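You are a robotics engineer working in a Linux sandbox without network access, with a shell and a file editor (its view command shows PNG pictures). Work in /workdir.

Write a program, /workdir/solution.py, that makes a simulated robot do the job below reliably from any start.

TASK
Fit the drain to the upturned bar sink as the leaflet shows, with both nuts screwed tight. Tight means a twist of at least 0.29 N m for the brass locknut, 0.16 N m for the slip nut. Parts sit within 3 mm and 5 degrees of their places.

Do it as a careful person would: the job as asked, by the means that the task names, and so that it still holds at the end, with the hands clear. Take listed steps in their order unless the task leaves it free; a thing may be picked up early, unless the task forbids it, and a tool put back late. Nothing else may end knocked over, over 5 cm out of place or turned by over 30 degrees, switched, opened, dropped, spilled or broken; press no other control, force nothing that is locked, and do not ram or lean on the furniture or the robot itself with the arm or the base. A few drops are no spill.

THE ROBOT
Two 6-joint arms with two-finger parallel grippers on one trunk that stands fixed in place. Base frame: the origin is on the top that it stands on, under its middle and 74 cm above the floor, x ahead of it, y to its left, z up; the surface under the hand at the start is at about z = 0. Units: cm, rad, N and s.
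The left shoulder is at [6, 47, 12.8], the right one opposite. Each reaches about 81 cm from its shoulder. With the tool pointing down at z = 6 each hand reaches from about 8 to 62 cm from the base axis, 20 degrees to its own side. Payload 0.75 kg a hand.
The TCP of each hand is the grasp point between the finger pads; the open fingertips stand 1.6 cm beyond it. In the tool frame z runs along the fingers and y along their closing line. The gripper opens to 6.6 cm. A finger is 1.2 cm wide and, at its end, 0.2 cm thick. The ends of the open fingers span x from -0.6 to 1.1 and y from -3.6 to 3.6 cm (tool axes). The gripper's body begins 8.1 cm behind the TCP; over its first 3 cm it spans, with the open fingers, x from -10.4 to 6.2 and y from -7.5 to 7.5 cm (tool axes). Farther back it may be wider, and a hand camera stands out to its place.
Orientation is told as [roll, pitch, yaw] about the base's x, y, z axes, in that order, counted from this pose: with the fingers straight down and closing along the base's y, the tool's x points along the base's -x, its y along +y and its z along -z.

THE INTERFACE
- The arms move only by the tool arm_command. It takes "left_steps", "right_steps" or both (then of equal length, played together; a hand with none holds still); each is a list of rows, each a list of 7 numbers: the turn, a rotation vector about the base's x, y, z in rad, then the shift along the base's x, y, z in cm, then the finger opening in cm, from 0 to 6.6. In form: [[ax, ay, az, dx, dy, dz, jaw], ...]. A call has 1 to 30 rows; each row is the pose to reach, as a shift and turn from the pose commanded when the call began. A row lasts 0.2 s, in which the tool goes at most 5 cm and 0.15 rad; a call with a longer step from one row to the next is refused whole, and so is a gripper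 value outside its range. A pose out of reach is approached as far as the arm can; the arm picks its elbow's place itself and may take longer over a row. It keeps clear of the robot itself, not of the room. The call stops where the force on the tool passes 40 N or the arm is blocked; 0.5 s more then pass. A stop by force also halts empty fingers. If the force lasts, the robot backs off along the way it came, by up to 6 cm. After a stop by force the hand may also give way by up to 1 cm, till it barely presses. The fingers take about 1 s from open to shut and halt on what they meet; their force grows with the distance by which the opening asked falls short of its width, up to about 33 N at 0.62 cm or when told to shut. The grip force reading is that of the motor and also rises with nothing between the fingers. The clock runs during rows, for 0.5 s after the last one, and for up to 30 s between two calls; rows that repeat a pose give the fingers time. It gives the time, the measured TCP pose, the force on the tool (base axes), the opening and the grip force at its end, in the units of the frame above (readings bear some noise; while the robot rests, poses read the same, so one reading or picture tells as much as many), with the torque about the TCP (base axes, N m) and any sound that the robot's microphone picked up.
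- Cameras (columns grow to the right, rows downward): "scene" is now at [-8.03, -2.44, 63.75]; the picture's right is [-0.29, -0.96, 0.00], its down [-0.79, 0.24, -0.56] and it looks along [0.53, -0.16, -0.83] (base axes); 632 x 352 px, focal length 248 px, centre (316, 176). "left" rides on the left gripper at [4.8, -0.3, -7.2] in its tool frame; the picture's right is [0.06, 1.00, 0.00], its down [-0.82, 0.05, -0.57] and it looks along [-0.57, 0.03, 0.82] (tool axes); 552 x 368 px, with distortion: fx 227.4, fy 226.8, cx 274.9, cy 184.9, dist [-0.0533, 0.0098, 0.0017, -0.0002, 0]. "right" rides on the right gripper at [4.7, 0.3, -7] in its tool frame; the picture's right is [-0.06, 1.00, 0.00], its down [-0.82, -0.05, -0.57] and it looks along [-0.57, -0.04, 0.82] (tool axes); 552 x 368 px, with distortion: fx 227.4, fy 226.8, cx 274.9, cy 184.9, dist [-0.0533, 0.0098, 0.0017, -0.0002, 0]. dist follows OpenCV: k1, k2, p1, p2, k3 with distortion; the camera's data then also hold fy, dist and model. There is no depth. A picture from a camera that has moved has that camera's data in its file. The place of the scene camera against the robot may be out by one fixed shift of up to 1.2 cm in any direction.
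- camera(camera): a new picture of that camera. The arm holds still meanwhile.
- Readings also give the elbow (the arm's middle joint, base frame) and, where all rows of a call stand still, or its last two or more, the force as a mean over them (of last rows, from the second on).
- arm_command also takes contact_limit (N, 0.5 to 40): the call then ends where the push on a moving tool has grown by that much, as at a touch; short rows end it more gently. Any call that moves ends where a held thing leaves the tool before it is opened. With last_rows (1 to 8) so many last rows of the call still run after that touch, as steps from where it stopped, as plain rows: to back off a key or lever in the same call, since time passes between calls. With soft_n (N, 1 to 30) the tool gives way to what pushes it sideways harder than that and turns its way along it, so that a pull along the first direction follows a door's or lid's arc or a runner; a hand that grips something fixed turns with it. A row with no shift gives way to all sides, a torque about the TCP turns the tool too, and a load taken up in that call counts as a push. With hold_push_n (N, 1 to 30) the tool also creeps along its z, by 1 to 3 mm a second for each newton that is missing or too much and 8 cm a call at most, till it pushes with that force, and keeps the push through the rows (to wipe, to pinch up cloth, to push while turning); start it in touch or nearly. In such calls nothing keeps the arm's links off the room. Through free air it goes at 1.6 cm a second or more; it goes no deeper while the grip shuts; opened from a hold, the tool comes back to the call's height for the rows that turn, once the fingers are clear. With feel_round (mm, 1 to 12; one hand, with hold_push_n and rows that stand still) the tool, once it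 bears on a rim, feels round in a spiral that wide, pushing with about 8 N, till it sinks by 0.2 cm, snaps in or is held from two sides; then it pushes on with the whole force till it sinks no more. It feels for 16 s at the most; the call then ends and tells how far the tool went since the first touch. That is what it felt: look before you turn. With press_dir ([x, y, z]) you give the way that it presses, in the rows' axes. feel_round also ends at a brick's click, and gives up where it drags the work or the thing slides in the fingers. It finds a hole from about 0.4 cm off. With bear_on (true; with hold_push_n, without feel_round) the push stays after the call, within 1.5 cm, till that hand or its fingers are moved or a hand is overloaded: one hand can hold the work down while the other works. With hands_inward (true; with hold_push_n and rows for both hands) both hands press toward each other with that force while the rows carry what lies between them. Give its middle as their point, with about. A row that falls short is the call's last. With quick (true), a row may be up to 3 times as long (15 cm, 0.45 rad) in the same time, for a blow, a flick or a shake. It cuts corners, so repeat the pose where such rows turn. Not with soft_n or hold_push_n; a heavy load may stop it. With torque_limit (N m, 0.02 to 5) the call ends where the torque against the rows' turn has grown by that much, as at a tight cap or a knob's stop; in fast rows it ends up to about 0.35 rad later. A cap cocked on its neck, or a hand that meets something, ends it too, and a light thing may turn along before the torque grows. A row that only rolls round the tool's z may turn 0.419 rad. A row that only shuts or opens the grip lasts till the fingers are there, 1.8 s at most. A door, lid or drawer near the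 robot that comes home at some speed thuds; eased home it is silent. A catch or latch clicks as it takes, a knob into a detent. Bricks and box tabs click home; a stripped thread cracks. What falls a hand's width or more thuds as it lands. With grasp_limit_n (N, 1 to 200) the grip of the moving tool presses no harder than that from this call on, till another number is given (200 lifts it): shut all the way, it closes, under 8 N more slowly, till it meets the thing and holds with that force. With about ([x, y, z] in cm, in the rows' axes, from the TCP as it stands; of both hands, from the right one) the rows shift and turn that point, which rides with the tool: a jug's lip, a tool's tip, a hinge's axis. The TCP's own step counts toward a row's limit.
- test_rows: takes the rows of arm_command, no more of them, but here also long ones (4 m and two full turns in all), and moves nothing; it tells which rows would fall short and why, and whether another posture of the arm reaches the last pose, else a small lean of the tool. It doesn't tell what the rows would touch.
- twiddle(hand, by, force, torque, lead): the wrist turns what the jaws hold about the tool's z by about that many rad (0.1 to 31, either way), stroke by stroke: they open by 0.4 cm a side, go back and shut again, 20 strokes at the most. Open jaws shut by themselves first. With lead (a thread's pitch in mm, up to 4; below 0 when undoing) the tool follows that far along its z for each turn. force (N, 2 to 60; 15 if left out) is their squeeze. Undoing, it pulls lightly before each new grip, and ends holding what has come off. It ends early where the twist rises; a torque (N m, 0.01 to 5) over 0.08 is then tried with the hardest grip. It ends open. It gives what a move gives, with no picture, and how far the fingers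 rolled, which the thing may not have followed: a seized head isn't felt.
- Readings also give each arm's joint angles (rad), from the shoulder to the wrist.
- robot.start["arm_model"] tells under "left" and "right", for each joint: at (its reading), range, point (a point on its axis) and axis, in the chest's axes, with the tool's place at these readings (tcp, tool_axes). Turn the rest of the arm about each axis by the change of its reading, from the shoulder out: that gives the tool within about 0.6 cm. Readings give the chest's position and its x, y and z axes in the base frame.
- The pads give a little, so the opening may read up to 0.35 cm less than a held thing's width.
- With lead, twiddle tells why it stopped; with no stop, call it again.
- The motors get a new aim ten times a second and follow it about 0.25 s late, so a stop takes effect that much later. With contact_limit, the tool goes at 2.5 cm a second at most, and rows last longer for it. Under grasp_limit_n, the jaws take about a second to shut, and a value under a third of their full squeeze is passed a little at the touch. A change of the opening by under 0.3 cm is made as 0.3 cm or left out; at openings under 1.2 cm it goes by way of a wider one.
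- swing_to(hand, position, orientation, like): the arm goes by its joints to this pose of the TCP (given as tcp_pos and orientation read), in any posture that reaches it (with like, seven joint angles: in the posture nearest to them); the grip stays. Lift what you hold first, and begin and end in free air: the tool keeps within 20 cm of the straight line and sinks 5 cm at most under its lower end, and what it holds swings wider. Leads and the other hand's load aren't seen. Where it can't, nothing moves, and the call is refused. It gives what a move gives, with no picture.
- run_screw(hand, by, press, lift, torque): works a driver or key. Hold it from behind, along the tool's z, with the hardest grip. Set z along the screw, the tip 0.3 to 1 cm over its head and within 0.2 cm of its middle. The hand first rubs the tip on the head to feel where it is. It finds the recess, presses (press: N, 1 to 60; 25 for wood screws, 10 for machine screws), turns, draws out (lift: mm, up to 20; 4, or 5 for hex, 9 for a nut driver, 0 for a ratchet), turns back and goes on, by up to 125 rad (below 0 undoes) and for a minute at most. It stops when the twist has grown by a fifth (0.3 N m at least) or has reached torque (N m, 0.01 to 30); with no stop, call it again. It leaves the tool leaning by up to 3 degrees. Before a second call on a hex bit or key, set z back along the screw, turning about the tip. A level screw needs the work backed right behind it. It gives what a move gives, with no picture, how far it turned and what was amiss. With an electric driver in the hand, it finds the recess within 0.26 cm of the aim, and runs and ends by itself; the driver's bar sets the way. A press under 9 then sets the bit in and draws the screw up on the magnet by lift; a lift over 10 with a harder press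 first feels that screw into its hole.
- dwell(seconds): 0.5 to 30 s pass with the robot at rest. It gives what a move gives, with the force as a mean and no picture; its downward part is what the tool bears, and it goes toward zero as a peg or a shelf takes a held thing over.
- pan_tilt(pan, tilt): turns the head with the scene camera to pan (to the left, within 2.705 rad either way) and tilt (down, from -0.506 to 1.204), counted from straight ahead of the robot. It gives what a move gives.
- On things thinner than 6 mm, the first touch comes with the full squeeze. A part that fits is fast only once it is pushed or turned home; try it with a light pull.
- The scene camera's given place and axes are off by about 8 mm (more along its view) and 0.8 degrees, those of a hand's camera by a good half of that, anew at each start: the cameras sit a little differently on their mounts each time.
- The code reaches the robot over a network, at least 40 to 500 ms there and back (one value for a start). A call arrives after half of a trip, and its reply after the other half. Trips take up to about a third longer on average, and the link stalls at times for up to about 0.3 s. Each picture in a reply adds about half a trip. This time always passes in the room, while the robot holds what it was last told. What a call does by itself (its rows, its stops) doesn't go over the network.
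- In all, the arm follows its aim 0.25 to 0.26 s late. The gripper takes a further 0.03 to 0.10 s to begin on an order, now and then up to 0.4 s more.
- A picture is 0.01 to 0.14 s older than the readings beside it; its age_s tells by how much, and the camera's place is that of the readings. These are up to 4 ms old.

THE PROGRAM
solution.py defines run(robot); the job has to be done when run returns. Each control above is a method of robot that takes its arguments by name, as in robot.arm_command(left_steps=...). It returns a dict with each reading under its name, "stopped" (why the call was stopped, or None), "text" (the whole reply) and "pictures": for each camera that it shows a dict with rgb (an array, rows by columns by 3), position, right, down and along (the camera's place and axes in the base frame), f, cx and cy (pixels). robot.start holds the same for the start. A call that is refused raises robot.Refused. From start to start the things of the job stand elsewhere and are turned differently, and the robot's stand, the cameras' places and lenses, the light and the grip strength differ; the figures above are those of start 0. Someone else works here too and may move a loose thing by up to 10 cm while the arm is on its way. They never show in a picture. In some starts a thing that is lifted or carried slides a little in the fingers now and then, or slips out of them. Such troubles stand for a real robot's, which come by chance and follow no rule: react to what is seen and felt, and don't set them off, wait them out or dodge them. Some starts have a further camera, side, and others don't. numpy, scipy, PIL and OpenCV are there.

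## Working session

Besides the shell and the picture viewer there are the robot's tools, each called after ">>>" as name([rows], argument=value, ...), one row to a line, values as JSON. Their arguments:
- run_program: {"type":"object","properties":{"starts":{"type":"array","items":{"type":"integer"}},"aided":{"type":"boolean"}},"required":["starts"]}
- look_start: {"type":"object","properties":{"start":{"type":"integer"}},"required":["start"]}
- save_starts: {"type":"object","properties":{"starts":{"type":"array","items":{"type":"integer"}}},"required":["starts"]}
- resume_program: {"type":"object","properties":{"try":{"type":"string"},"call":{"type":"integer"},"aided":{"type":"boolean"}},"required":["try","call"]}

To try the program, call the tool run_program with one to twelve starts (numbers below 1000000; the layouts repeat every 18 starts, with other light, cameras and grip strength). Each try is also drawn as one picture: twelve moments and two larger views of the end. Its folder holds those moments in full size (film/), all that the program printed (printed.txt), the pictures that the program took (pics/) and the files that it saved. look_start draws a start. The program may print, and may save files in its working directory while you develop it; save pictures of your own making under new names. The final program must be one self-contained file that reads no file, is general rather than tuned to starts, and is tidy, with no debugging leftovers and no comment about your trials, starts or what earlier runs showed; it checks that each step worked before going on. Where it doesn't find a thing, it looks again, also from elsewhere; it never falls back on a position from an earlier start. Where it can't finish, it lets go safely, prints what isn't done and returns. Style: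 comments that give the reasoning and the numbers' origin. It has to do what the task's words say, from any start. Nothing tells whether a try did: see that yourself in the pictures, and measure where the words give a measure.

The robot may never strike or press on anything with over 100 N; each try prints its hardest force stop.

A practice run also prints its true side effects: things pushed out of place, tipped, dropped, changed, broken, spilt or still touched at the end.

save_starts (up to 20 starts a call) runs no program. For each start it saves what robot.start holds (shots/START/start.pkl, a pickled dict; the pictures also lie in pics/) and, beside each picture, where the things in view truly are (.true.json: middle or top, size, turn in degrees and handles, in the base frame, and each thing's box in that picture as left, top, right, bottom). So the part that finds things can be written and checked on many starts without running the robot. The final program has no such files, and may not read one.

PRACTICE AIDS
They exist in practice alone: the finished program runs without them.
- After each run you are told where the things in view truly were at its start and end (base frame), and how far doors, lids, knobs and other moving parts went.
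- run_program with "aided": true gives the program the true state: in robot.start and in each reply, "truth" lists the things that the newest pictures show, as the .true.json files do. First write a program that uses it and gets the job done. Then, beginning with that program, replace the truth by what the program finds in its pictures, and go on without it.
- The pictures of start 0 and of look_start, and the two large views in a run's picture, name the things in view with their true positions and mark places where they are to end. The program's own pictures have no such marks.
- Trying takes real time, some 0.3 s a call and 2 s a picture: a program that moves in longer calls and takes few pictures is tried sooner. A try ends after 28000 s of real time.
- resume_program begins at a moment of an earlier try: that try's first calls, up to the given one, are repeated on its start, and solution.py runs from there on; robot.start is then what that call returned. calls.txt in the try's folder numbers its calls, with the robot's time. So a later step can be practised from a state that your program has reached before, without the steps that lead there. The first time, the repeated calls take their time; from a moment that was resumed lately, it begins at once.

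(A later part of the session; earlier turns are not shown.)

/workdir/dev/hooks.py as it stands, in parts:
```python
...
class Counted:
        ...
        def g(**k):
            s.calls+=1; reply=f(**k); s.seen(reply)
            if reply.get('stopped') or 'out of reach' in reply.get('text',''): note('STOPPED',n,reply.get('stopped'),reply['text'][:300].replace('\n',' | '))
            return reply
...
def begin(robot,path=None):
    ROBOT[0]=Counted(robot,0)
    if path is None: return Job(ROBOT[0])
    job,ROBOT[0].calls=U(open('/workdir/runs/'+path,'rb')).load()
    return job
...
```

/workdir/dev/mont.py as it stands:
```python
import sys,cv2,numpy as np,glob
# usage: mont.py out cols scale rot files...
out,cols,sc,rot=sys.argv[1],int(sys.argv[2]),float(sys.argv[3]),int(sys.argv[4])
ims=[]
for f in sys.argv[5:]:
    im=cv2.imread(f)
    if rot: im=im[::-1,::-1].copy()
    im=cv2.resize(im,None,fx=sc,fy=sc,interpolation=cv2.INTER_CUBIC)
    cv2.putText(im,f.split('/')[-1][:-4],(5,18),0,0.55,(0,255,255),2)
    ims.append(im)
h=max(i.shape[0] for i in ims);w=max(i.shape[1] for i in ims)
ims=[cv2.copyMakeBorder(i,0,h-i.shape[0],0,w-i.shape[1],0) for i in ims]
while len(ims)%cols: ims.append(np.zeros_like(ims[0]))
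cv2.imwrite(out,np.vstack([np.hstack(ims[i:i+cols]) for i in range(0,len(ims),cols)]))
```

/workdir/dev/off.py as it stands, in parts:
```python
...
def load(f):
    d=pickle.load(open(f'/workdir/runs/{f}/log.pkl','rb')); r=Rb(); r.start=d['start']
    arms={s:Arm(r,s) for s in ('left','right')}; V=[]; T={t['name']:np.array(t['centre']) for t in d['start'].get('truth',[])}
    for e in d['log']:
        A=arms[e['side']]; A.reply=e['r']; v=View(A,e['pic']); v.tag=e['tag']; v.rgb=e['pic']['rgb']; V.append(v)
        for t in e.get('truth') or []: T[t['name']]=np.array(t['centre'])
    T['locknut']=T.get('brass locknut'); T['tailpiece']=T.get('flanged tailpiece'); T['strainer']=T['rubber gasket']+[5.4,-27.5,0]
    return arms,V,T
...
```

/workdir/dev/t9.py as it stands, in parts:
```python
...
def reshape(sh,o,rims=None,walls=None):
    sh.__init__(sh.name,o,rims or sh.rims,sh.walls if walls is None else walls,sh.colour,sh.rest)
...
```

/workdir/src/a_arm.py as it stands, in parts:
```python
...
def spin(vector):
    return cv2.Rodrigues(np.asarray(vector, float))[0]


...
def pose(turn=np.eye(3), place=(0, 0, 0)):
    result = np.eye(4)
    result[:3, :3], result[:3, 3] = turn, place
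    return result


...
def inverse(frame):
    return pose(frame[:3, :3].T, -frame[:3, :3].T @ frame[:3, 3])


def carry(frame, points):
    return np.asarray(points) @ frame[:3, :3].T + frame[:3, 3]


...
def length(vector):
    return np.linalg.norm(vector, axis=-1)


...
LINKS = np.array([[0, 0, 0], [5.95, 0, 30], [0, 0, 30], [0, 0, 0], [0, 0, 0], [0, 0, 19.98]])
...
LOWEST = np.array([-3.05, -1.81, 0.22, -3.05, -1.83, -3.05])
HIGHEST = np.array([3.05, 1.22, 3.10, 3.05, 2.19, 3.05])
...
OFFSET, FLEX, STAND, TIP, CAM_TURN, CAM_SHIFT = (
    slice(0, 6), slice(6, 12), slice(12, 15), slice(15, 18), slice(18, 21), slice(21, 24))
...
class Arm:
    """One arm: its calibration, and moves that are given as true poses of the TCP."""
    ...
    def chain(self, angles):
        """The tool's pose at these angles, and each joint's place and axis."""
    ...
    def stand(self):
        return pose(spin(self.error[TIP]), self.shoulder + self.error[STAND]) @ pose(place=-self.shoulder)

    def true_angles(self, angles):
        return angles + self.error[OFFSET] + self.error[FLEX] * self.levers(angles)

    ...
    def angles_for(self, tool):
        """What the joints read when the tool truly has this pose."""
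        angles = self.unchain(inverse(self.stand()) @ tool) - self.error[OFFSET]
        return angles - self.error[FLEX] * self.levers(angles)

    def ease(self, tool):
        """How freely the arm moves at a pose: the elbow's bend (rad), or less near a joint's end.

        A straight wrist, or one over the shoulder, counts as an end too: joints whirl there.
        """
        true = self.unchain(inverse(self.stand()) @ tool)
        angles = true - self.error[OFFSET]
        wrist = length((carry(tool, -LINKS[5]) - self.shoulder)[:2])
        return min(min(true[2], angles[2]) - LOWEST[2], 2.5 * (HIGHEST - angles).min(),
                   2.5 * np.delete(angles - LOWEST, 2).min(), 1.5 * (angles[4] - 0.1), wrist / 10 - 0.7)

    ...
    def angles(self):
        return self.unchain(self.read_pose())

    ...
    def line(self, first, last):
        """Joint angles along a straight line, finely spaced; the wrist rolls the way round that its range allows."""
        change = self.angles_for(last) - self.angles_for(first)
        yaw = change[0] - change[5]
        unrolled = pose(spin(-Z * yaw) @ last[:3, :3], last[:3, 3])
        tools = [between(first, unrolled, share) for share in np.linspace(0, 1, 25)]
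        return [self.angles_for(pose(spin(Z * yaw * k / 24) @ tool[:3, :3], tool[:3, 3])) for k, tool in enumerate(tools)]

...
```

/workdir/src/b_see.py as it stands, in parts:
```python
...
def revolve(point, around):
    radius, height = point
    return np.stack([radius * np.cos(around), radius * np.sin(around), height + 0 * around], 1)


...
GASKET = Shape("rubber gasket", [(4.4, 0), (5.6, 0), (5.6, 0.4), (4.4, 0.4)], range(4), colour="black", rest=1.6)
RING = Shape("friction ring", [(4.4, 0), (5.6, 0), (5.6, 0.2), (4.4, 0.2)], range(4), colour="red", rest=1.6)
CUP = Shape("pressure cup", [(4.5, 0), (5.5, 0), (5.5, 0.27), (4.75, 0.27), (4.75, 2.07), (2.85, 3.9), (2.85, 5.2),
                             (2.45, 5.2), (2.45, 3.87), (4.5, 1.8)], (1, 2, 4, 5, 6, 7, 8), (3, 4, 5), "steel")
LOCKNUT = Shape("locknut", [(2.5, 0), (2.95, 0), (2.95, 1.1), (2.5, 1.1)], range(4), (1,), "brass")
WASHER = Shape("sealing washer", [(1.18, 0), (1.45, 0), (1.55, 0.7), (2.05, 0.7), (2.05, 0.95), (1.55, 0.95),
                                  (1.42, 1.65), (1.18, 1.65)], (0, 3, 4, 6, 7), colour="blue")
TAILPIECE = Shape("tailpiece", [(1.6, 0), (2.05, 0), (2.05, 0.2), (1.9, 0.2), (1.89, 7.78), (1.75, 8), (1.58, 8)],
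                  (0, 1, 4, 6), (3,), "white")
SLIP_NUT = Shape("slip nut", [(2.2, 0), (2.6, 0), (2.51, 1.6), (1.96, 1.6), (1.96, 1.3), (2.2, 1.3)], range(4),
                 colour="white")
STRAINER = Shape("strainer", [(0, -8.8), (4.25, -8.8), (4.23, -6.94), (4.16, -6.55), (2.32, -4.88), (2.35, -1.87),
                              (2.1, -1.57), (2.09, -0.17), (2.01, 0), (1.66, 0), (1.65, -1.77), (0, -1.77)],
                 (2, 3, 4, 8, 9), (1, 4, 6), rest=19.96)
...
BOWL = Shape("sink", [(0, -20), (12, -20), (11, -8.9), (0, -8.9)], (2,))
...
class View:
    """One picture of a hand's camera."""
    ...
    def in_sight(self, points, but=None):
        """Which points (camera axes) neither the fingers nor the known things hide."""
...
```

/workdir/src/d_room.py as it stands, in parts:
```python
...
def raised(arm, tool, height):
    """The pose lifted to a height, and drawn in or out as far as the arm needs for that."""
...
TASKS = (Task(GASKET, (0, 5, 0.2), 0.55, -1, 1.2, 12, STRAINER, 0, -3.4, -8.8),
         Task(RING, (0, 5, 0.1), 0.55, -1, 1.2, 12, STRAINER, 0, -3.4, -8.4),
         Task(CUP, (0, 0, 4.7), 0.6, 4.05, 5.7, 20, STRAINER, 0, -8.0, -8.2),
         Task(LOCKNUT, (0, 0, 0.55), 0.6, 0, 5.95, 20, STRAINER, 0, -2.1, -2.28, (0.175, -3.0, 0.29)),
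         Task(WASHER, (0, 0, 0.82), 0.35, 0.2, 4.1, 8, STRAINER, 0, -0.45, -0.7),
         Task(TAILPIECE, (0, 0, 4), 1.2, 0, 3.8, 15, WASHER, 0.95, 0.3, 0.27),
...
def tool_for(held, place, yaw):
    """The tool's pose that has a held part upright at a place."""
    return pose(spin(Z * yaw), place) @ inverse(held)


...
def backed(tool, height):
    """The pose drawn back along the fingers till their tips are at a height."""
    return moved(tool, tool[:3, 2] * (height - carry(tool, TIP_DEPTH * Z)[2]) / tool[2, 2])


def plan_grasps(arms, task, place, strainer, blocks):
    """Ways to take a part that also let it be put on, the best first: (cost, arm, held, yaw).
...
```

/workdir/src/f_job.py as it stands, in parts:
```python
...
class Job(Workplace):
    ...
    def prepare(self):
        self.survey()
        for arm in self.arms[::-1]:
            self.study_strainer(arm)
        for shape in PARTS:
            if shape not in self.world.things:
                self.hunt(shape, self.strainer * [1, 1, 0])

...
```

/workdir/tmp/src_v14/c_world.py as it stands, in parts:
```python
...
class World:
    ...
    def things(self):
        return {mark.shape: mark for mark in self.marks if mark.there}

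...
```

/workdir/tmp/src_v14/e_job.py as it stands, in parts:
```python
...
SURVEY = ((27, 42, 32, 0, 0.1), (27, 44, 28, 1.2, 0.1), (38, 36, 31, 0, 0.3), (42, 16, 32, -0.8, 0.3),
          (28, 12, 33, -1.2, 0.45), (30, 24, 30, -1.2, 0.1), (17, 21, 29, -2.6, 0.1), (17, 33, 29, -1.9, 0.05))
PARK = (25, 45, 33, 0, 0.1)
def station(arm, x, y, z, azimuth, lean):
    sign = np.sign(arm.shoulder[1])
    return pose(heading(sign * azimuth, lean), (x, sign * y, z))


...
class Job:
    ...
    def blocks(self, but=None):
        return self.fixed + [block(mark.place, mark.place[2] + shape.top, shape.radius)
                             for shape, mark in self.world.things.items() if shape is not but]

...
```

View /workdir/runs/015_start21/film.png

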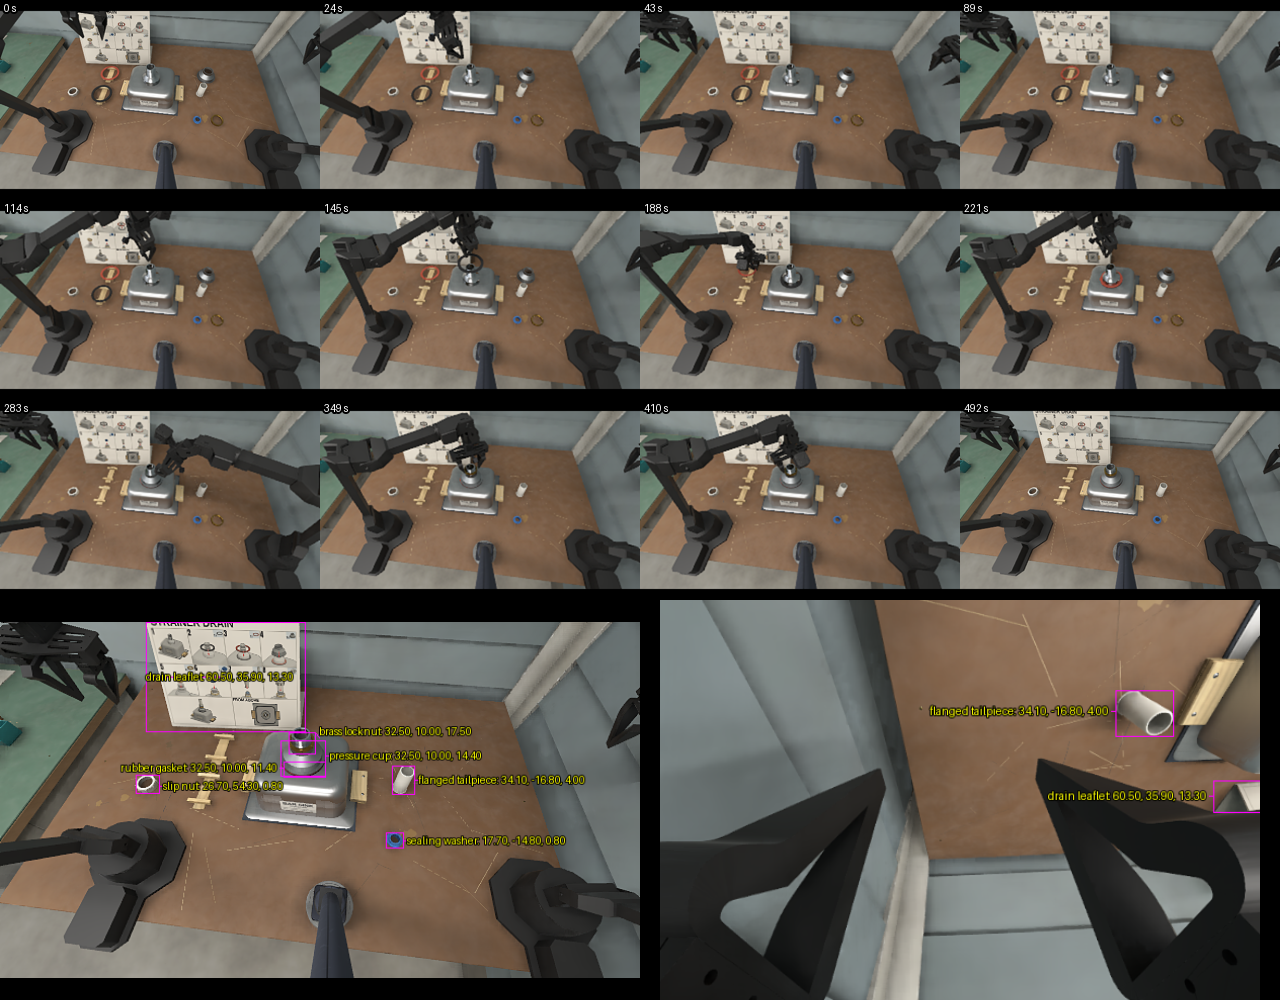

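```bash
cd /workdir; cat > dev/t14.py <<'E'
import pickle,sys,time,glob,json
for f in sorted(glob.glob('/workdir/src/[a-f]_*.py'))+['/workdir/dev/hooks.py']: exec(compile(open(f).read(),f,'exec'))
class Rb: pass
r=Rb(); r.start=pickle.load(open('/workdir/shots/0/start.pkl','rb')); r.Refused=Exception
job=begin(r,'015_start21/ck_4s.pkl')
arm=job.arms[1]; task=TASKS[4]; mark=job.world.things[WASHER]
cost,arm,held,yaw=plan_grasps(job.arms,task,mark.place,job.strainer,job.blocks(but=WASHER))[0]
goal=backed(tool_for(held,mark.place,yaw),5.15)
def show(a,b):
    for q in arm.line(a,b)[::3]:
        t,p,_=arm.chain(q); up=p[1]+spin(Z*q[0])@spin(Y*q[1])@[0,0,30]
        print(q,'elbow',p[2],'knee',up,'tcp',t[:3,3])
show(station(arm,*PARK),raised(arm,goal,25)); print()
show(station(arm,*SURVEY[-1]),station(arm,*PARK))
for s in SURVEY:
    q=arm.angles_for(station(arm,*s)); print(q,arm.chain(q)[1][2])
E
python3 dev/t14.py; python3 dev/mont.py tmp/m.png 3 1 0 $(for s in 0 1 2 3 4 5 6 7 8 9 10 11; do echo shots/$s/pics/000_scene.png; done)
```

```text
[ 0.096 -0.552  1.732  0.006  1.835  0.044] elbow [ -4.618 -48.02   41.464] knee [ -9.661 -48.505  38.343] tcp [ 25.498 -45.008  33.063]
[ 0.277 -0.611  1.808  0.007  1.754 -0.015] elbow [ -5.858 -50.371  40.79 ] knee [-10.547 -51.704  37.378] tcp [ 24.61  -41.575  32.107]
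[ 0.445 -0.65   1.874  0.018  1.665 -0.084] elbow [ -6.121 -52.776  40.279] knee [-10.396 -54.813  36.677] tcp [ 23.714 -38.16   31.155]
[ 0.584 -0.67   1.93   0.047  1.566 -0.181] elbow [ -5.657 -54.696  40.008] knee [ -9.549 -57.266  36.313] tcp [ 22.823 -34.768  30.206]
[ 0.684 -0.669  1.978  0.101  1.464 -0.318] elbow [ -4.799 -55.806  40.026] knee [ -8.417 -58.756  36.336] tcp [ 21.951 -31.397  29.261]
[ 0.748 -0.644  2.014  0.187  1.366 -0.502] elbow [ -3.713 -56.004  40.368] knee [ -7.204 -59.24   36.797] tcp [ 21.107 -28.04   28.314]
[ 0.784 -0.59   2.035  0.302  1.286 -0.726] elbow [ -2.322 -55.305  41.034] knee [ -5.821 -58.796  37.722] tcp [ 20.292 -24.691  27.356]
[ 0.809 -0.505  2.033  0.434  1.24  -0.979] elbow [ -0.43  -53.74   41.931] knee [ -4.024 -57.507  39.051] tcp [ 19.496 -21.337  26.377]
[ 0.833 -0.388  2.     0.566  1.236 -1.238] elbow [  2.08  -51.316  42.823] knee [ -1.624 -55.394  40.574] tcp [ 18.705 -17.97   25.373]

[ 0.835 -0.593  1.894  0.061  1.786 -1.102] elbow [ -1.939 -55.775  41.002] knee [ -5.249 -59.434  37.677] tcp [ 17.309 -32.73   29.091]
[ 0.733 -0.609  1.886  0.063  1.8   -0.966] elbow [ -3.132 -55.22   40.808] knee [ -6.759 -58.484  37.403] tcp [ 18.343 -34.255  29.588]
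[ 0.628 -0.619  1.875  0.062  1.812 -0.832] elbow [ -4.172 -54.392  40.68 ] knee [ -8.09  -57.24   37.225] tcp [ 19.377 -35.784  30.085]
[ 0.525 -0.624  1.861  0.06   1.821 -0.699] elbow [ -4.982 -53.357  40.628] knee [ -9.162 -55.777  37.153] tcp [ 20.408 -37.317  30.582]
[ 0.424 -0.621  1.842  0.055  1.827 -0.562] elbow [ -5.51  -52.2    40.655] knee [ -9.918 -54.192  37.19 ] tcp [ 21.435 -38.854  31.08 ]
[ 0.33  -0.613  1.82   0.048  1.83  -0.421] elbow [ -5.729 -51.015  40.759] knee [-10.333 -52.591  37.335] tcp [ 22.458 -40.392  31.577]
[ 0.243 -0.599  1.795  0.037  1.832 -0.274] elbow [ -5.641 -49.885  40.935] knee [-10.411 -51.068  37.582] tcp [ 23.476 -41.932  32.074]
[ 0.165 -0.578  1.766  0.023  1.833 -0.119] elbow [ -5.262 -48.874  41.174] knee [-10.176 -49.692  37.921] tcp [ 24.489 -43.47   32.569]
[ 0.096 -0.552  1.732  0.006  1.835  0.044] elbow [ -4.618 -48.02   41.464] knee [ -9.661 -48.505  38.343] tcp [ 25.498 -45.008  33.063]
[ 0.237 -0.487  1.725 -0.008  1.779  0.182] [ -2.527 -49.062  42.099]
[ 0.217 -0.482  1.86  -0.084  1.721  1.349] [ -2.438 -48.858  42.138]
[ 0.383 -0.228  1.571 -0.096  1.493  0.324] [  5.091 -47.366  43.369]
[ 0.684  0.266  0.93   0.048  1.62  -0.157] [ 16.549 -38.393  40.187]
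[ 0.945 -0.074  1.376  0.124  1.373 -0.3  ] [  8.186 -43.977  43.156]
[ 0.722 -0.129  1.476  0.062  1.677 -0.519] [  7.539 -45.645  43.316]
[ 1.085 -0.25   1.631  0.117  1.723 -1.547] [  5.221 -48.474  43.339]
[ 0.835 -0.593  1.894  0.061  1.786 -1.102] [ -1.939 -55.775  41.002]
```

View /workdir/tmp/m.png

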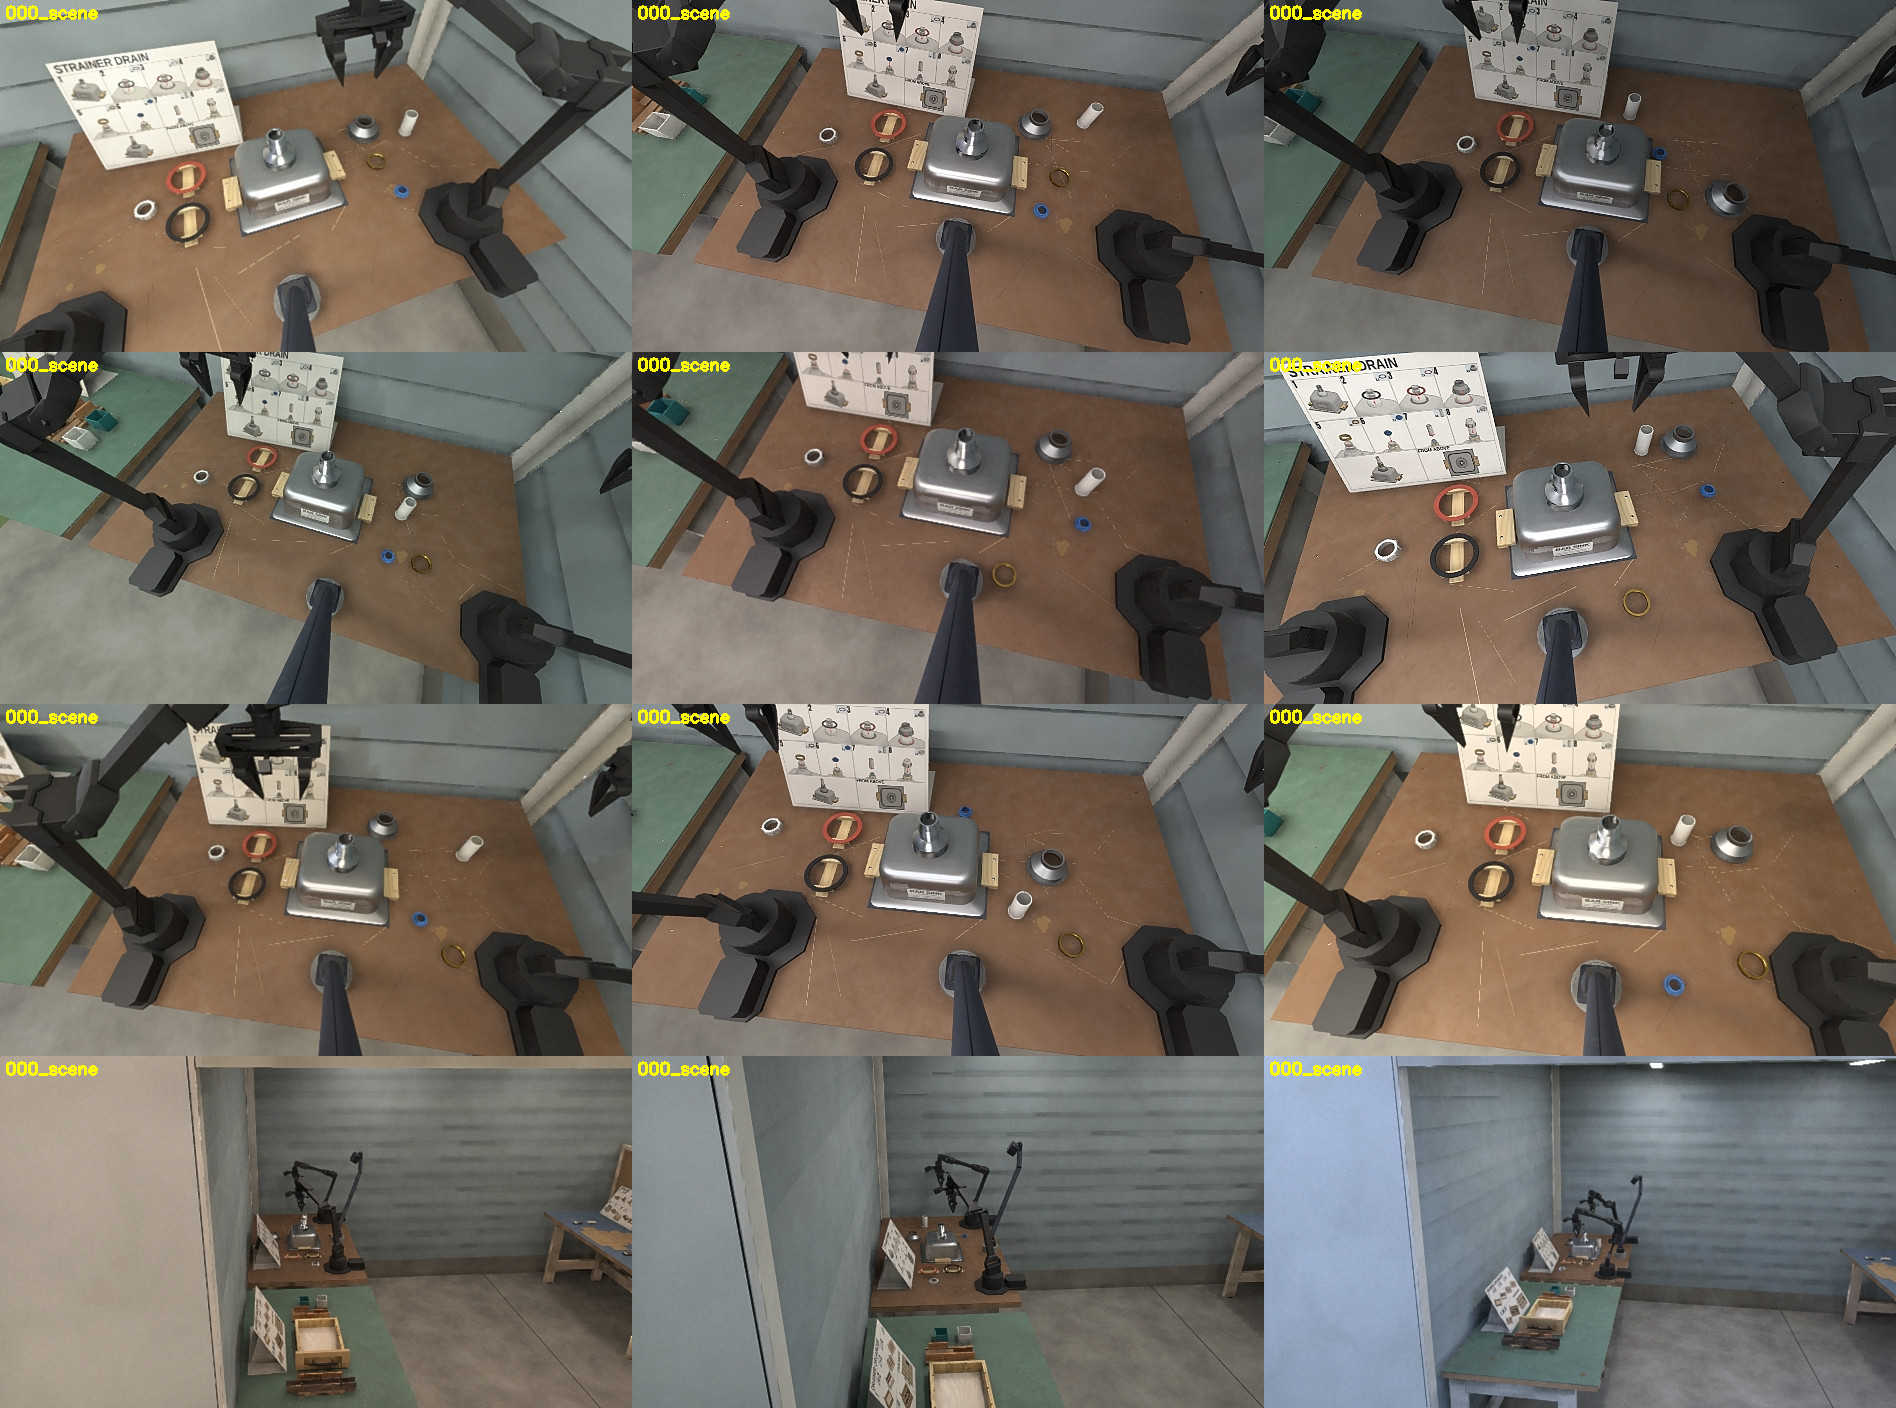

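```bash
cd /workdir; cat > dev/t15.py <<'E'
import pickle,sys,time,glob,json
for f in sorted(glob.glob('/workdir/src/[a-f]_*.py'))+['/workdir/dev/hooks.py']: exec(compile(open(f).read(),f,'exec'))
class Rb: pass
r=Rb(); r.start=pickle.load(open('/workdir/shots/0/start.pkl','rb')); r.Refused=Exception
job=begin(r,'015_start21/ck_0.pkl')
arm=job.arms[1]; q=arm.true_angles(job.world.views[15].angles); t,p,_=arm.chain(q)
print(q,carry(arm.stand(),p[1]+spin(Z*q[0])@spin(Y*q[1])@[0,0,30]),carry(arm.stand(),p[2]),arm.error[STAND])
for s,pts in {3:[(513,120),(522,230),(440,97)],7:[(1124-632,792-704),(1176-632,915-704),(950-632,768-704)],1:[(1166-632,90),(1215-632,215),(1000-632,72)],0:[(405,65),(470,140),(300,75)],4:[(1182-632,408-352),(1215-632,560-352),(1000-632,378-352)]}.items():
    P=pickle.load(open(f'shots/{s}/start.pkl','rb'))['pictures']['scene']
    for u,v in pts:
        d=np.array(P['along'])+np.array(P['right'])*(u-P['cx'])/P['f']+np.array(P['down'])*(v-P['cy'])/P['f']
        print(s,np.array(P['position'])-d*P['position'][2]/d[2],end=' ')
    print()
E
python3 dev/t15.py; grep -E "turn " runs/015_start10/printed.txt | cut -c1-200 | sed -n '28,72p'
```

```text
[ 0.954 -0.473  1.861  0.044  1.806 -1.041] [ -2.02  -57.984  39.402] [  1.041 -53.657  42.105] [-0.073  0.088 -0.124]
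3 [ 63.439 -50.402  -0.   ] 3 [ 21.325 -49.974   0.   ] 3 [ 66.981 -24.148   0.   ] 
7 [ 60.23 -47.91   0.  ] 7 [ 19.747 -52.468   0.   ] 7 [65.602  7.411 -0.   ] 
1 [ 68.779 -66.349   0.   ] 1 [ 21.29  -69.938   0.   ] 1 [66.677 -4.936  0.   ] 
0 [ 77.925 -70.021   0.   ] 0 [ 31.596 -69.886   0.   ] 0 [ 84.453 -23.641   0.   ] 
4 [ 71.977 -61.971   0.   ] 4 [ 19.128 -63.199  -0.   ] 4 [73.781 -0.451  0.   ] 
  [c268 797s] turn 1.0 lag 0.008 [ 0.29 -0.09  0.09] [-1.2 -5.  -0.6] [0.242 0.056 0.313] 5.85
  [c270 805s] turn -1.0 lag -0.01 [ 0.02 -0.04 -0.03] [-3.5 -6.6 -2.6] [-0.282  0.195  0.312] 6.55
  [c273 817s] turn 0.924 lag 0.008 [-0.13 -0.07  0.08] [-1.7 -2.8 -0.7] [0.199 0.081 0.215] 6.06
  [c275 826s] turn -1.0 lag -0.008 [-0.02 -0.06 -0.06] [-3.1 -6.2 -2.7] [-0.355  0.06   0.39 ] 6.55
  [c278 835s] turn -0.85 lag 0.009 [ 0.   -0.23  0.11] [1.5 3.2 6.3] [0.01  0.101 0.373] 5.75
  [c279 840s] turn -0.7 lag 0.006 [ 0.15 -0.22  0.07] [-3.3 -5.1  0. ] [0.019 0.1   0.361] 5.75
  [c280 846s] turn -0.55 lag 0.009 [-0.09 -0.29  0.11] [1.3 1.9 4.9] [0.031 0.111 0.351] 5.75
  [c281 850s] turn -0.4 lag 0.006 [-0.13 -0.24  0.07] [2.5 4.3 5.6] [0.041 0.106 0.348] 5.72
  [c282 854s] turn -0.25 lag 0.01 [ 0.02 -0.18  0.12] [1.4 1.9 2.5] [0.04  0.09  0.336] 5.72
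  [c283 859s] turn -0.1 lag 0.01 [ 0.05 -0.09  0.1 ] [-0.8 -1.3  0.2] [0.052 0.087 0.335] 5.72
  [c284 864s] turn 0.05 lag 0.006 [0.12 0.02 0.08] [-1.6 -5.2 -0.5] [0.054 0.09  0.333] 5.72
  [c285 868s] turn 0.2 lag 0.009 [-0.24 -0.23  0.1 ] [-1.5 -0.6  0.7] [0.064 0.083 0.322] 5.72
  [c286 873s] turn 0.35 lag 0.011 [-0.35 -0.19  0.13] [-0.6  0.8  2.8] [0.063 0.074 0.321] 5.72
  [c287 881s] turn 0.5 lag 0.005 [-0.29  0.02  0.12] [2.1 3.5 6.6] [0.071 0.065 0.32 ] 5.72
  [c288 886s] turn 0.65 lag 0.009 [-0.13  0.03  0.1 ] [ 1.4 -0.2  6. ] [0.09  0.067 0.311] 5.72
  [c289 891s] turn 0.8 lag 0.005 [ 0.24 -0.01  0.11] [-2.1 -5.   1. ] [0.075 0.056 0.31 ] 5.72
  [c290 897s] turn 0.95 lag 0.004 [-0.17  0.05  0.12] [-0.8 -2.6  2.3] [0.093 0.061 0.312] 5.72
  [c291 902s] turn 1.1 lag 0.005 [ 0.01 -0.01  0.1 ] [-2.1 -6.2 -0.7] [0.085 0.042 0.303] 5.72
  [c293 912s] turn -1.0 lag -0.009 [ 0.03 -0.03 -0.06] [-2.7 -4.2 -1.9] [-0.272  0.165  0.364] 6.6
  [c296 922s] turn -0.85 lag 0.009 [-0.21  0.4   0.13] [4.4 5.8 8.4] [0.018 0.129 0.331] 5.88
  [c297 927s] turn -0.7 lag 0.008 [-0.04 -0.23  0.13] [0.2 3.3 6. ] [0.029 0.13  0.32 ] 5.88
  [c298 934s] turn -0.55 lag 0.004 [-0.08 -0.1   0.09] [1.8 4.7 7.3] [0.039 0.128 0.308] 5.88
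  [c299 939s] turn -0.4 lag 0.012 [ 0.11 -0.11  0.08] [-2.1 -4.  -0.1] [0.049 0.115 0.306] 5.88
  [c300 944s] turn -0.25 lag 0.01 [ 0.05 -0.14  0.11] [-1.  -1.  -0.1] [0.06  0.11  0.304] 5.88
  [c301 950s] turn -0.1 lag 0.023 [0.05 0.05 0.64] [-1.6 -5.   0.4] [ 0.031 -0.075  0.291] 5.88
  [c302 954s] turn -0.097 lag 0.026 [ 0.01 -0.15  0.58] [-1.  -5.  -0.4] [ 0.021 -0.075  0.291] 5.88
  [c303 958s] turn -0.092 lag 0.026 [ 0.02 -0.08  0.67] [-2.8 -7.3  0.2] [ 0.022 -0.085  0.291] 5.88
  [c304 962s] turn -0.09 lag 0.026 [0.07 0.11 0.64] [-2.5 -7.6  0.2] [ 0.022 -0.085  0.292] 5.88
  [c306 966s] turn 0 lag 0.007 [ 0.03 -0.03  0.01] [-2.1 -4.8 -1.9] [ 0.06  -0.048  0.377] 6.6
  [c417 1307s] turn -1.0 lag -0.011 [-0.04  0.04 -0.04] [-3.7  6.  -2.9] [-0.082  0.296  0.405] 6.6
  [c420 1323s] turn 1.0 lag 0.004 [ 0.01 -0.1   0.11] [-0.6  1.6 -0.4] [0.238 0.168 0.344] 5.28
  [c422 1332s] turn -1.0 lag -0.01 [-0.06  0.05 -0.05] [-2.5  6.2 -2.8] [-0.023  0.266  0.463] 6.58
  [c425 1347s] turn 1.0 lag 0.009 [0.01 0.02 0.13] [-1.8  4.5 -0.2] [0.079 0.238 0.309] 5.28
  [c427 1354s] turn -1.0 lag -0.01 [-0.05  0.05 -0.04] [-2.5  7.  -2.9] [0.027 0.226 0.464] 6.58
  [c430 1368s] turn 1.0 lag 0.01 [-0.07 -0.2   0.12] [-2.2  3.5 -0.6] [0.268 0.169 0.074] 5.28
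  [c432 1376s] turn -1.0 lag -0.007 [ 0.04  0.05 -0.01] [-0.2  1.9  0.2] [-0.032  0.237  0.497] 6.58
  [c435 1390s] turn 1.0 lag 0.011 [-0.04 -0.02  0.12] [-2.6  4.4 -4.9] [0.179 0.349 0.221] 5.25
  [c437 1399s] turn -1.0 lag -0.007 [-0.02  0.03 -0.03] [-2.   5.8 -1.8] [-0.07   0.237  0.485] 6.6
  [c440 1413s] turn 1.0 lag 0.008 [-0.06 -0.13  0.09] [-3.1  4.3  1.2] [0.169 0.239 0.397] 5.54
  [c442 1418s] turn -1.0 lag -0.009 [-0.03 -0.01 -0.07] [-2.8  5.7 -2.7] [-0.041  0.227  0.505] 6.6
  [c445 1430s] turn 1.0 lag 0.012 [-0.09 -0.11  0.1 ] [-1.6  3.4 -6.6] [0.09  0.09  0.033] 5.23
  [c447 1436s] turn -1.0 lag -0.014 [-0.03  0.   -0.07] [-2.9  5.8 -3.1] [0.04  0.267 0.438] 6.6
  [c450 1448s] turn 1.0 lag 0.009 [-0.07 -0.13  0.12] [-2.3  4.1 -1.6] [0.11  0.139 0.38 ] 5.54
  [c452 1456s] turn -1.0 lag -0.009 [-0.03  0.04 -0.05] [-2.2  6.  -2.6] [-0.06   0.207  0.515] 6.6
  [c455 1470s] turn 1.0 lag 0.011 [-0.18 -0.21  0.13] [-1.8  3.2  0.1] [0.16  0.12  0.179] 5.25
```

```bash
cd /workdir; python3 - <<'E'
def sub(path,a,b):
    s=open(path).read(); assert s.count(a)==1,(path,a,s.count(a)); open(path,'w').write(s.replace(a,b))
A='src/a_arm.py'
sub(A,'''        A straight wrist, or one over the shoulder, counts as an end too: joints whirl there.
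        """''','''        A straight wrist, or one over the shoulder, counts as an end too: joints whirl there.
        So does an upper arm that leans out sideways past the arm's own foot: a wall may be there.
        """''')
sub(A,'''        return min(min(true[2], angles[2]) - LOWEST[2], 2.5 * (HIGHEST - angles).min(),
                   2.5 * np.delete(angles - LOWEST, 2).min(), 1.5 * (angles[4] - 0.1), wrist / 10 - 0.7)''','''        outward = LINKS[1, 2] * np.sin(true[1]) * np.sin(true[0]) * np.sign(self.shoulder[1])
        return min(min(true[2], angles[2]) - LOWEST[2], 2.5 * (HIGHEST - angles).min(), 1.5 * (angles[4] - 0.1),
                   2.5 * np.delete(angles - LOWEST, 2).min(), wrist / 10 - 0.7, 1 - outward / 10)''')
E
cat > dev/t16.py <<'E'
import pickle,sys,time,glob,json
for f in sorted(glob.glob('/workdir/src/[a-f]_*.py'))+['/workdir/dev/hooks.py']: exec(compile(open(f).read(),f,'exec'))
class Rb: pass
r=Rb(); r.start=pickle.load(open('/workdir/shots/0/start.pkl','rb')); r.Refused=Exception
arms=[Arm(r,s) for s in ('left','right')]
V={a:View(a,r.start['pictures'][a.side]) for a in arms}
for v in V.values(): v.prepare()
N={'rubber gasket':GASKET,'friction ring':RING,'pressure cup':CUP,'brass locknut':LOCKNUT,'sealing washer':WASHER,'flanged tailpiece':TAILPIECE,'slip nut':SLIP_NUT}
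L={}
for s in range(18):
    T={}
    for f in glob.glob(f'/workdir/shots/{s}/pics/*.true.json'):
        for t in json.load(open(f))['things']:
            if t['name'] in N: T[N[t['name']]]=np.r_[t['centre'][:2],N[t['name']].rest]
    L[s]=T
def seen(arm,st,pts,S):
    v=V[arm]; v.angles=arm.angles_for(station(arm,*st)); c=inverse(v.camera)
    v.blockers=[(BOWL,c@pose(place=S)),(STRAINER,c@pose(place=S))]
    own=carry(c,pts); ok=v.in_sight(own)&(length(own)<60)
    return ok
if __name__=='__main__':
    for st in SURVEY:
        a=arms[1]; q=a.angles_for(station(a,*st)); print(st,q,'ease %.2f'%a.ease(station(a,*st)))
    for s,T in L.items():
        S=T[GASKET]+[5.4,-27.5,18.36]; out=[]
        for sh,p in T.items():
            pts=p+revolve((sh.radius,sh.top/2),np.arange(8)*np.pi/4)
            w=[(k+8*i) for i,a in enumerate(arms) for k,st in enumerate(SURVEY) if seen(a,st,pts,S).mean()>0.8]
            if len(w)<4 or (15 in w and len(w)<5): out.append((sh.name,p[:2].tolist(),w))
        print(s,out)
    # map
    S=np.array([27.4,0,19.96]); g=np.mgrid[-5:66:3,-60:61:3]; pts=np.c_[g.reshape(2,-1).T,np.full(g[0].size,0.5)]
    c=sum(seen(a,st,pts,S)*1 for a in arms for st in SURVEY).reshape(g[0].shape)
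    for x,row in zip(g[0][::-1,0],c[::-1,::-1]): print('%3d '%x+''.join(str(min(k,9)) if k else '.' for k in row))
E
python3 dev/t16.py
```

```text
(27, 42, 32, 0, 0.1) [ 0.257 -0.485  1.724 -0.026  1.805  0.25 ] ease 0.64
(27, 44, 28, 1.2, 0.1) [ 0.235 -0.481  1.859 -0.101  1.748  1.417] ease 0.68
(38, 36, 31, 0, 0.3) [ 0.399 -0.226  1.571 -0.115  1.519  0.389] ease 0.74
(42, 16, 32, -0.8, 0.3) [ 0.698  0.269  0.929  0.03   1.646 -0.095] ease 0.71
(28, 12, 33, -1.2, 0.45) [ 0.96  -0.068  1.374  0.105  1.398 -0.235] ease 0.83
(30, 24, 30, -1.2, 0.1) [ 0.737 -0.125  1.475  0.045  1.702 -0.455] ease 0.75
(17, 21, 29, -2.6, 0.1) [ 1.1   -0.244  1.629  0.101  1.748 -1.482] ease 0.35
(17, 33, 29, -1.9, 0.05) [ 0.856 -0.587  1.892  0.044  1.811 -1.033] ease -0.26
0 [('rubber gasket', [27.0, 22.5], [7, 12]), ('friction ring', [42.0, 22.5], [5, 7]), ('pressure cup', [43.6, -35.3], [8, 10]), ('sealing washer', [17.9, -35.7], [15]), ('tailpiece', [38.9, -48.8], [8, 9]), ('locknut', [30.1, -33.8], [8]), ('slip nut', [34.8, 33.9], [0])]
1 [('rubber gasket', [17.0, 27.5], [7]), ('friction ring', [32.0, 27.5], [0, 7]), ('pressure cup', [40.9, -19.6], [4, 13, 15]), ('sealing washer', [11.9, -22.0], [4, 14, 15]), ('tailpiece', [45.2, -35.7], [8, 9, 10]), ('locknut', [23.3, -27.5], [15]), ('slip nut', [24.4, 45.3], [0, 1])]
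2 [('rubber gasket', [17.0, 27.5], [7]), ('friction ring', [32.0, 27.5], [0, 7]), ('pressure cup', [19.7, -35.9], []), ('sealing washer', [30.6, -17.2], [8, 13]), ('locknut', [17.1, -22.8], [14, 15]), ('slip nut', [23.7, 40.3], [])]
3 [('rubber gasket', [27.0, 37.5], [0]), ('friction ring', [42.0, 37.5], [0]), ('pressure cup', [47.4, -21.0], [10, 13, 15]), ('sealing washer', [17.7, -14.8], [4, 13, 14, 15]), ('locknut', [18.7, -24.9], [4, 15]), ('slip nut', [26.7, 54.3], [0, 1])]
4 [('rubber gasket', [22.0, 32.5], [7]), ('friction ring', [37.0, 32.5], [0]), ('pressure cup', [45.0, -19.8], [4, 10, 13, 15]), ('sealing washer', [21.5, -28.5], [15]), ('tailpiece', [32.5, -28.6], [4, 8, 15]), ('locknut', [4.1, -10.0], [4, 13, 14, 15]), ('slip nut', [27.3, 49.8], [0, 1])]
5 [('rubber gasket', [22.0, 22.5], [7, 12]), ('pressure cup', [47.0, -42.2], [8, 9, 10]), ('sealing washer', [29.1, -43.8], [8, 9]), ('tailpiece', [47.0, -30.5], [10, 13]), ('locknut', [3.8, -16.9], [4, 14, 15]), ('slip nut', [26.6, 38.7], [0])]
6 [('rubber gasket', [22.0, 27.5], [7]), ('friction ring', [37.0, 27.5], [0, 7]), ('pressure cup', [50.2, -13.3], [4, 10, 11, 15]), ('sealing washer', [17.3, -23.2], [4, 14, 15]), ('tailpiece', [41.2, -39.1], [8, 9, 10]), ('locknut', [8.4, -31.2], [14, 15]), ('slip nut', [32.4, 40.9], [0, 1])]
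7 [('rubber gasket', [22.0, 37.5], []), ('friction ring', [37.0, 37.5], [0]), ('tailpiece', [16.9, -12.4], [4, 13, 14, 15]), ('locknut', [9.7, -25.0], [14, 15]), ('slip nut', [35.9, 58.5], [0, 1])]
8 [('rubber gasket', [22.0, 27.5], [7]), ('friction ring', [37.0, 27.5], [0, 7]), ('pressure cup', [39.1, -33.2], [8]), ('sealing washer', [2.2, -15.9], [4, 14, 15]), ('tailpiece', [40.1, -19.4], [4, 8, 13, 15]), ('locknut', [8.0, -32.8], [14, 15]), ('slip nut', [33.3, 48.8], [0, 1])]
9 [('rubber gasket', [22.0, 27.5], [7]), ('friction ring', [37.0, 27.5], [0, 7]), ('sealing washer', [32.9, -25.2], [8, 13, 15]), ('tailpiece', [23.9, -39.0], []), ('slip nut', [21.5, 41.5], [])]
10 [('rubber gasket', [27.0, 27.5], [7]), ('friction ring', [42.0, 27.5], [5, 7]), ('pressure cup', [50.9, -22.2], [10]), ('tailpiece', [41.9, -45.5], [8, 9, 10]), ('locknut', [31.4, -31.8], [8, 15]), ('slip nut', [39.4, 40.6], [0, 1])]
11 [('rubber gasket', [27.0, 22.5], [7, 12]), ('friction ring', [42.0, 22.5], [5, 7]), ('pressure cup', [50.3, -29.3], [10, 13]), ('tailpiece', [22.5, -26.1], [15]), ('locknut', [30.9, -29.4], [8, 15]), ('slip nut', [43.7, 41.2], [0, 1, 2])]
12 [('rubber gasket', [22.0, 22.5], [7, 12]), ('pressure cup', [48.6, -11.5], [4, 10, 11, 15]), ('sealing washer', [29.2, -36.2], [8]), ('tailpiece', [37.6, -51.0], [8, 9]), ('locknut', [34.1, -26.9], [8, 13, 15]), ('slip nut', [33.5, 41.7], [0, 1])]
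13 [('rubber gasket', [17.0, 32.5], [7]), ('friction ring', [32.0, 32.5], [0]), ('pressure cup', [30.2, -32.4], [8]), ('sealing washer', [18.2, -23.0], [4, 14, 15]), ('locknut', [6.5, -31.3], [14, 15]), ('slip nut', [19.9, 50.4], [1])]
14 [('rubber gasket', [22.0, 27.5], [7]), ('friction ring', [37.0, 27.5], [0, 7]), ('pressure cup', [45.9, -23.2], [10, 13, 15]), ('sealing washer', [1.6, -23.5], [14]), ('tailpiece', [32.0, -42.4], [8, 9]), ('locknut', [23.7, -24.7], [15]), ('slip nut', [26.2, 46.9], [0, 1])]
15 [('rubber gasket', [27.0, 32.5], [0]), ('friction ring', [42.0, 32.5], []), ('pressure cup', [50.7, -20.1], [10]), ('locknut', [33.5, -33.1], [8]), ('slip nut', [32.3, 50.1], [0, 1])]
16 [('rubber gasket', [27.0, 27.5], [7]), ('friction ring', [42.0, 27.5], [5, 7]), ('sealing washer', [48.0, -26.3], [10, 13, 15]), ('tailpiece', [57.3, -20.0], [3, 11]), ('locknut', [11.7, -23.8], [4, 14, 15]), ('slip nut', [27.6, 49.6], [0, 1])]
17 [('rubber gasket', [22.0, 22.5], [7, 12]), ('pressure cup', [37.4, -30.6], [8]), ('sealing washer', [8.6, -34.1], [14, 15]), ('tailpiece', [41.4, -50.3], [8, 10]), ('locknut', [22.4, -44.3], [9]), ('slip nut', [30.6, 34.1], [0])]
 64 11123334554443333355455433334445543332111
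 61 22123344454442344556865544424445444332122
 58 22223344445444466568886555443454444332222
 55 22223334444435666788888766553444443332222
 52 12223334444444567899899876544334443332221
 49 12223333444335547898889884553344433332221
 46 21223333444334568999899996543344433332222
 43 22333333334345677877887887654343333333332
 40 33333333344465544555455544556444333333333
 37 222222222234554332.....233455332222222222
 34 22222222123454332.......23345432122222222
 31 22222222122443322.......22334422122222222
 28 22222222222443323.......32334422222222222
 25 22222221222253333.......34335222212222222
 22 2222211.111153333.......333351111.1122222
 19 1111111.1112443333.....3333442111.1111111
 16 111111.111233443333...333344332111.111111
 13 111111.112233444455545554444322211.111111
 10 111111.222223344455544554443322222.111111
  7 11111.22222233444555655544433222222.11111
  4 11112122222223344466666444332222222121111
  1 11122122222213345666666654331222222122111
 -2 11122222222..145556666655531.222222222111
 -5 11121222222..124545666445411.122222212111
```

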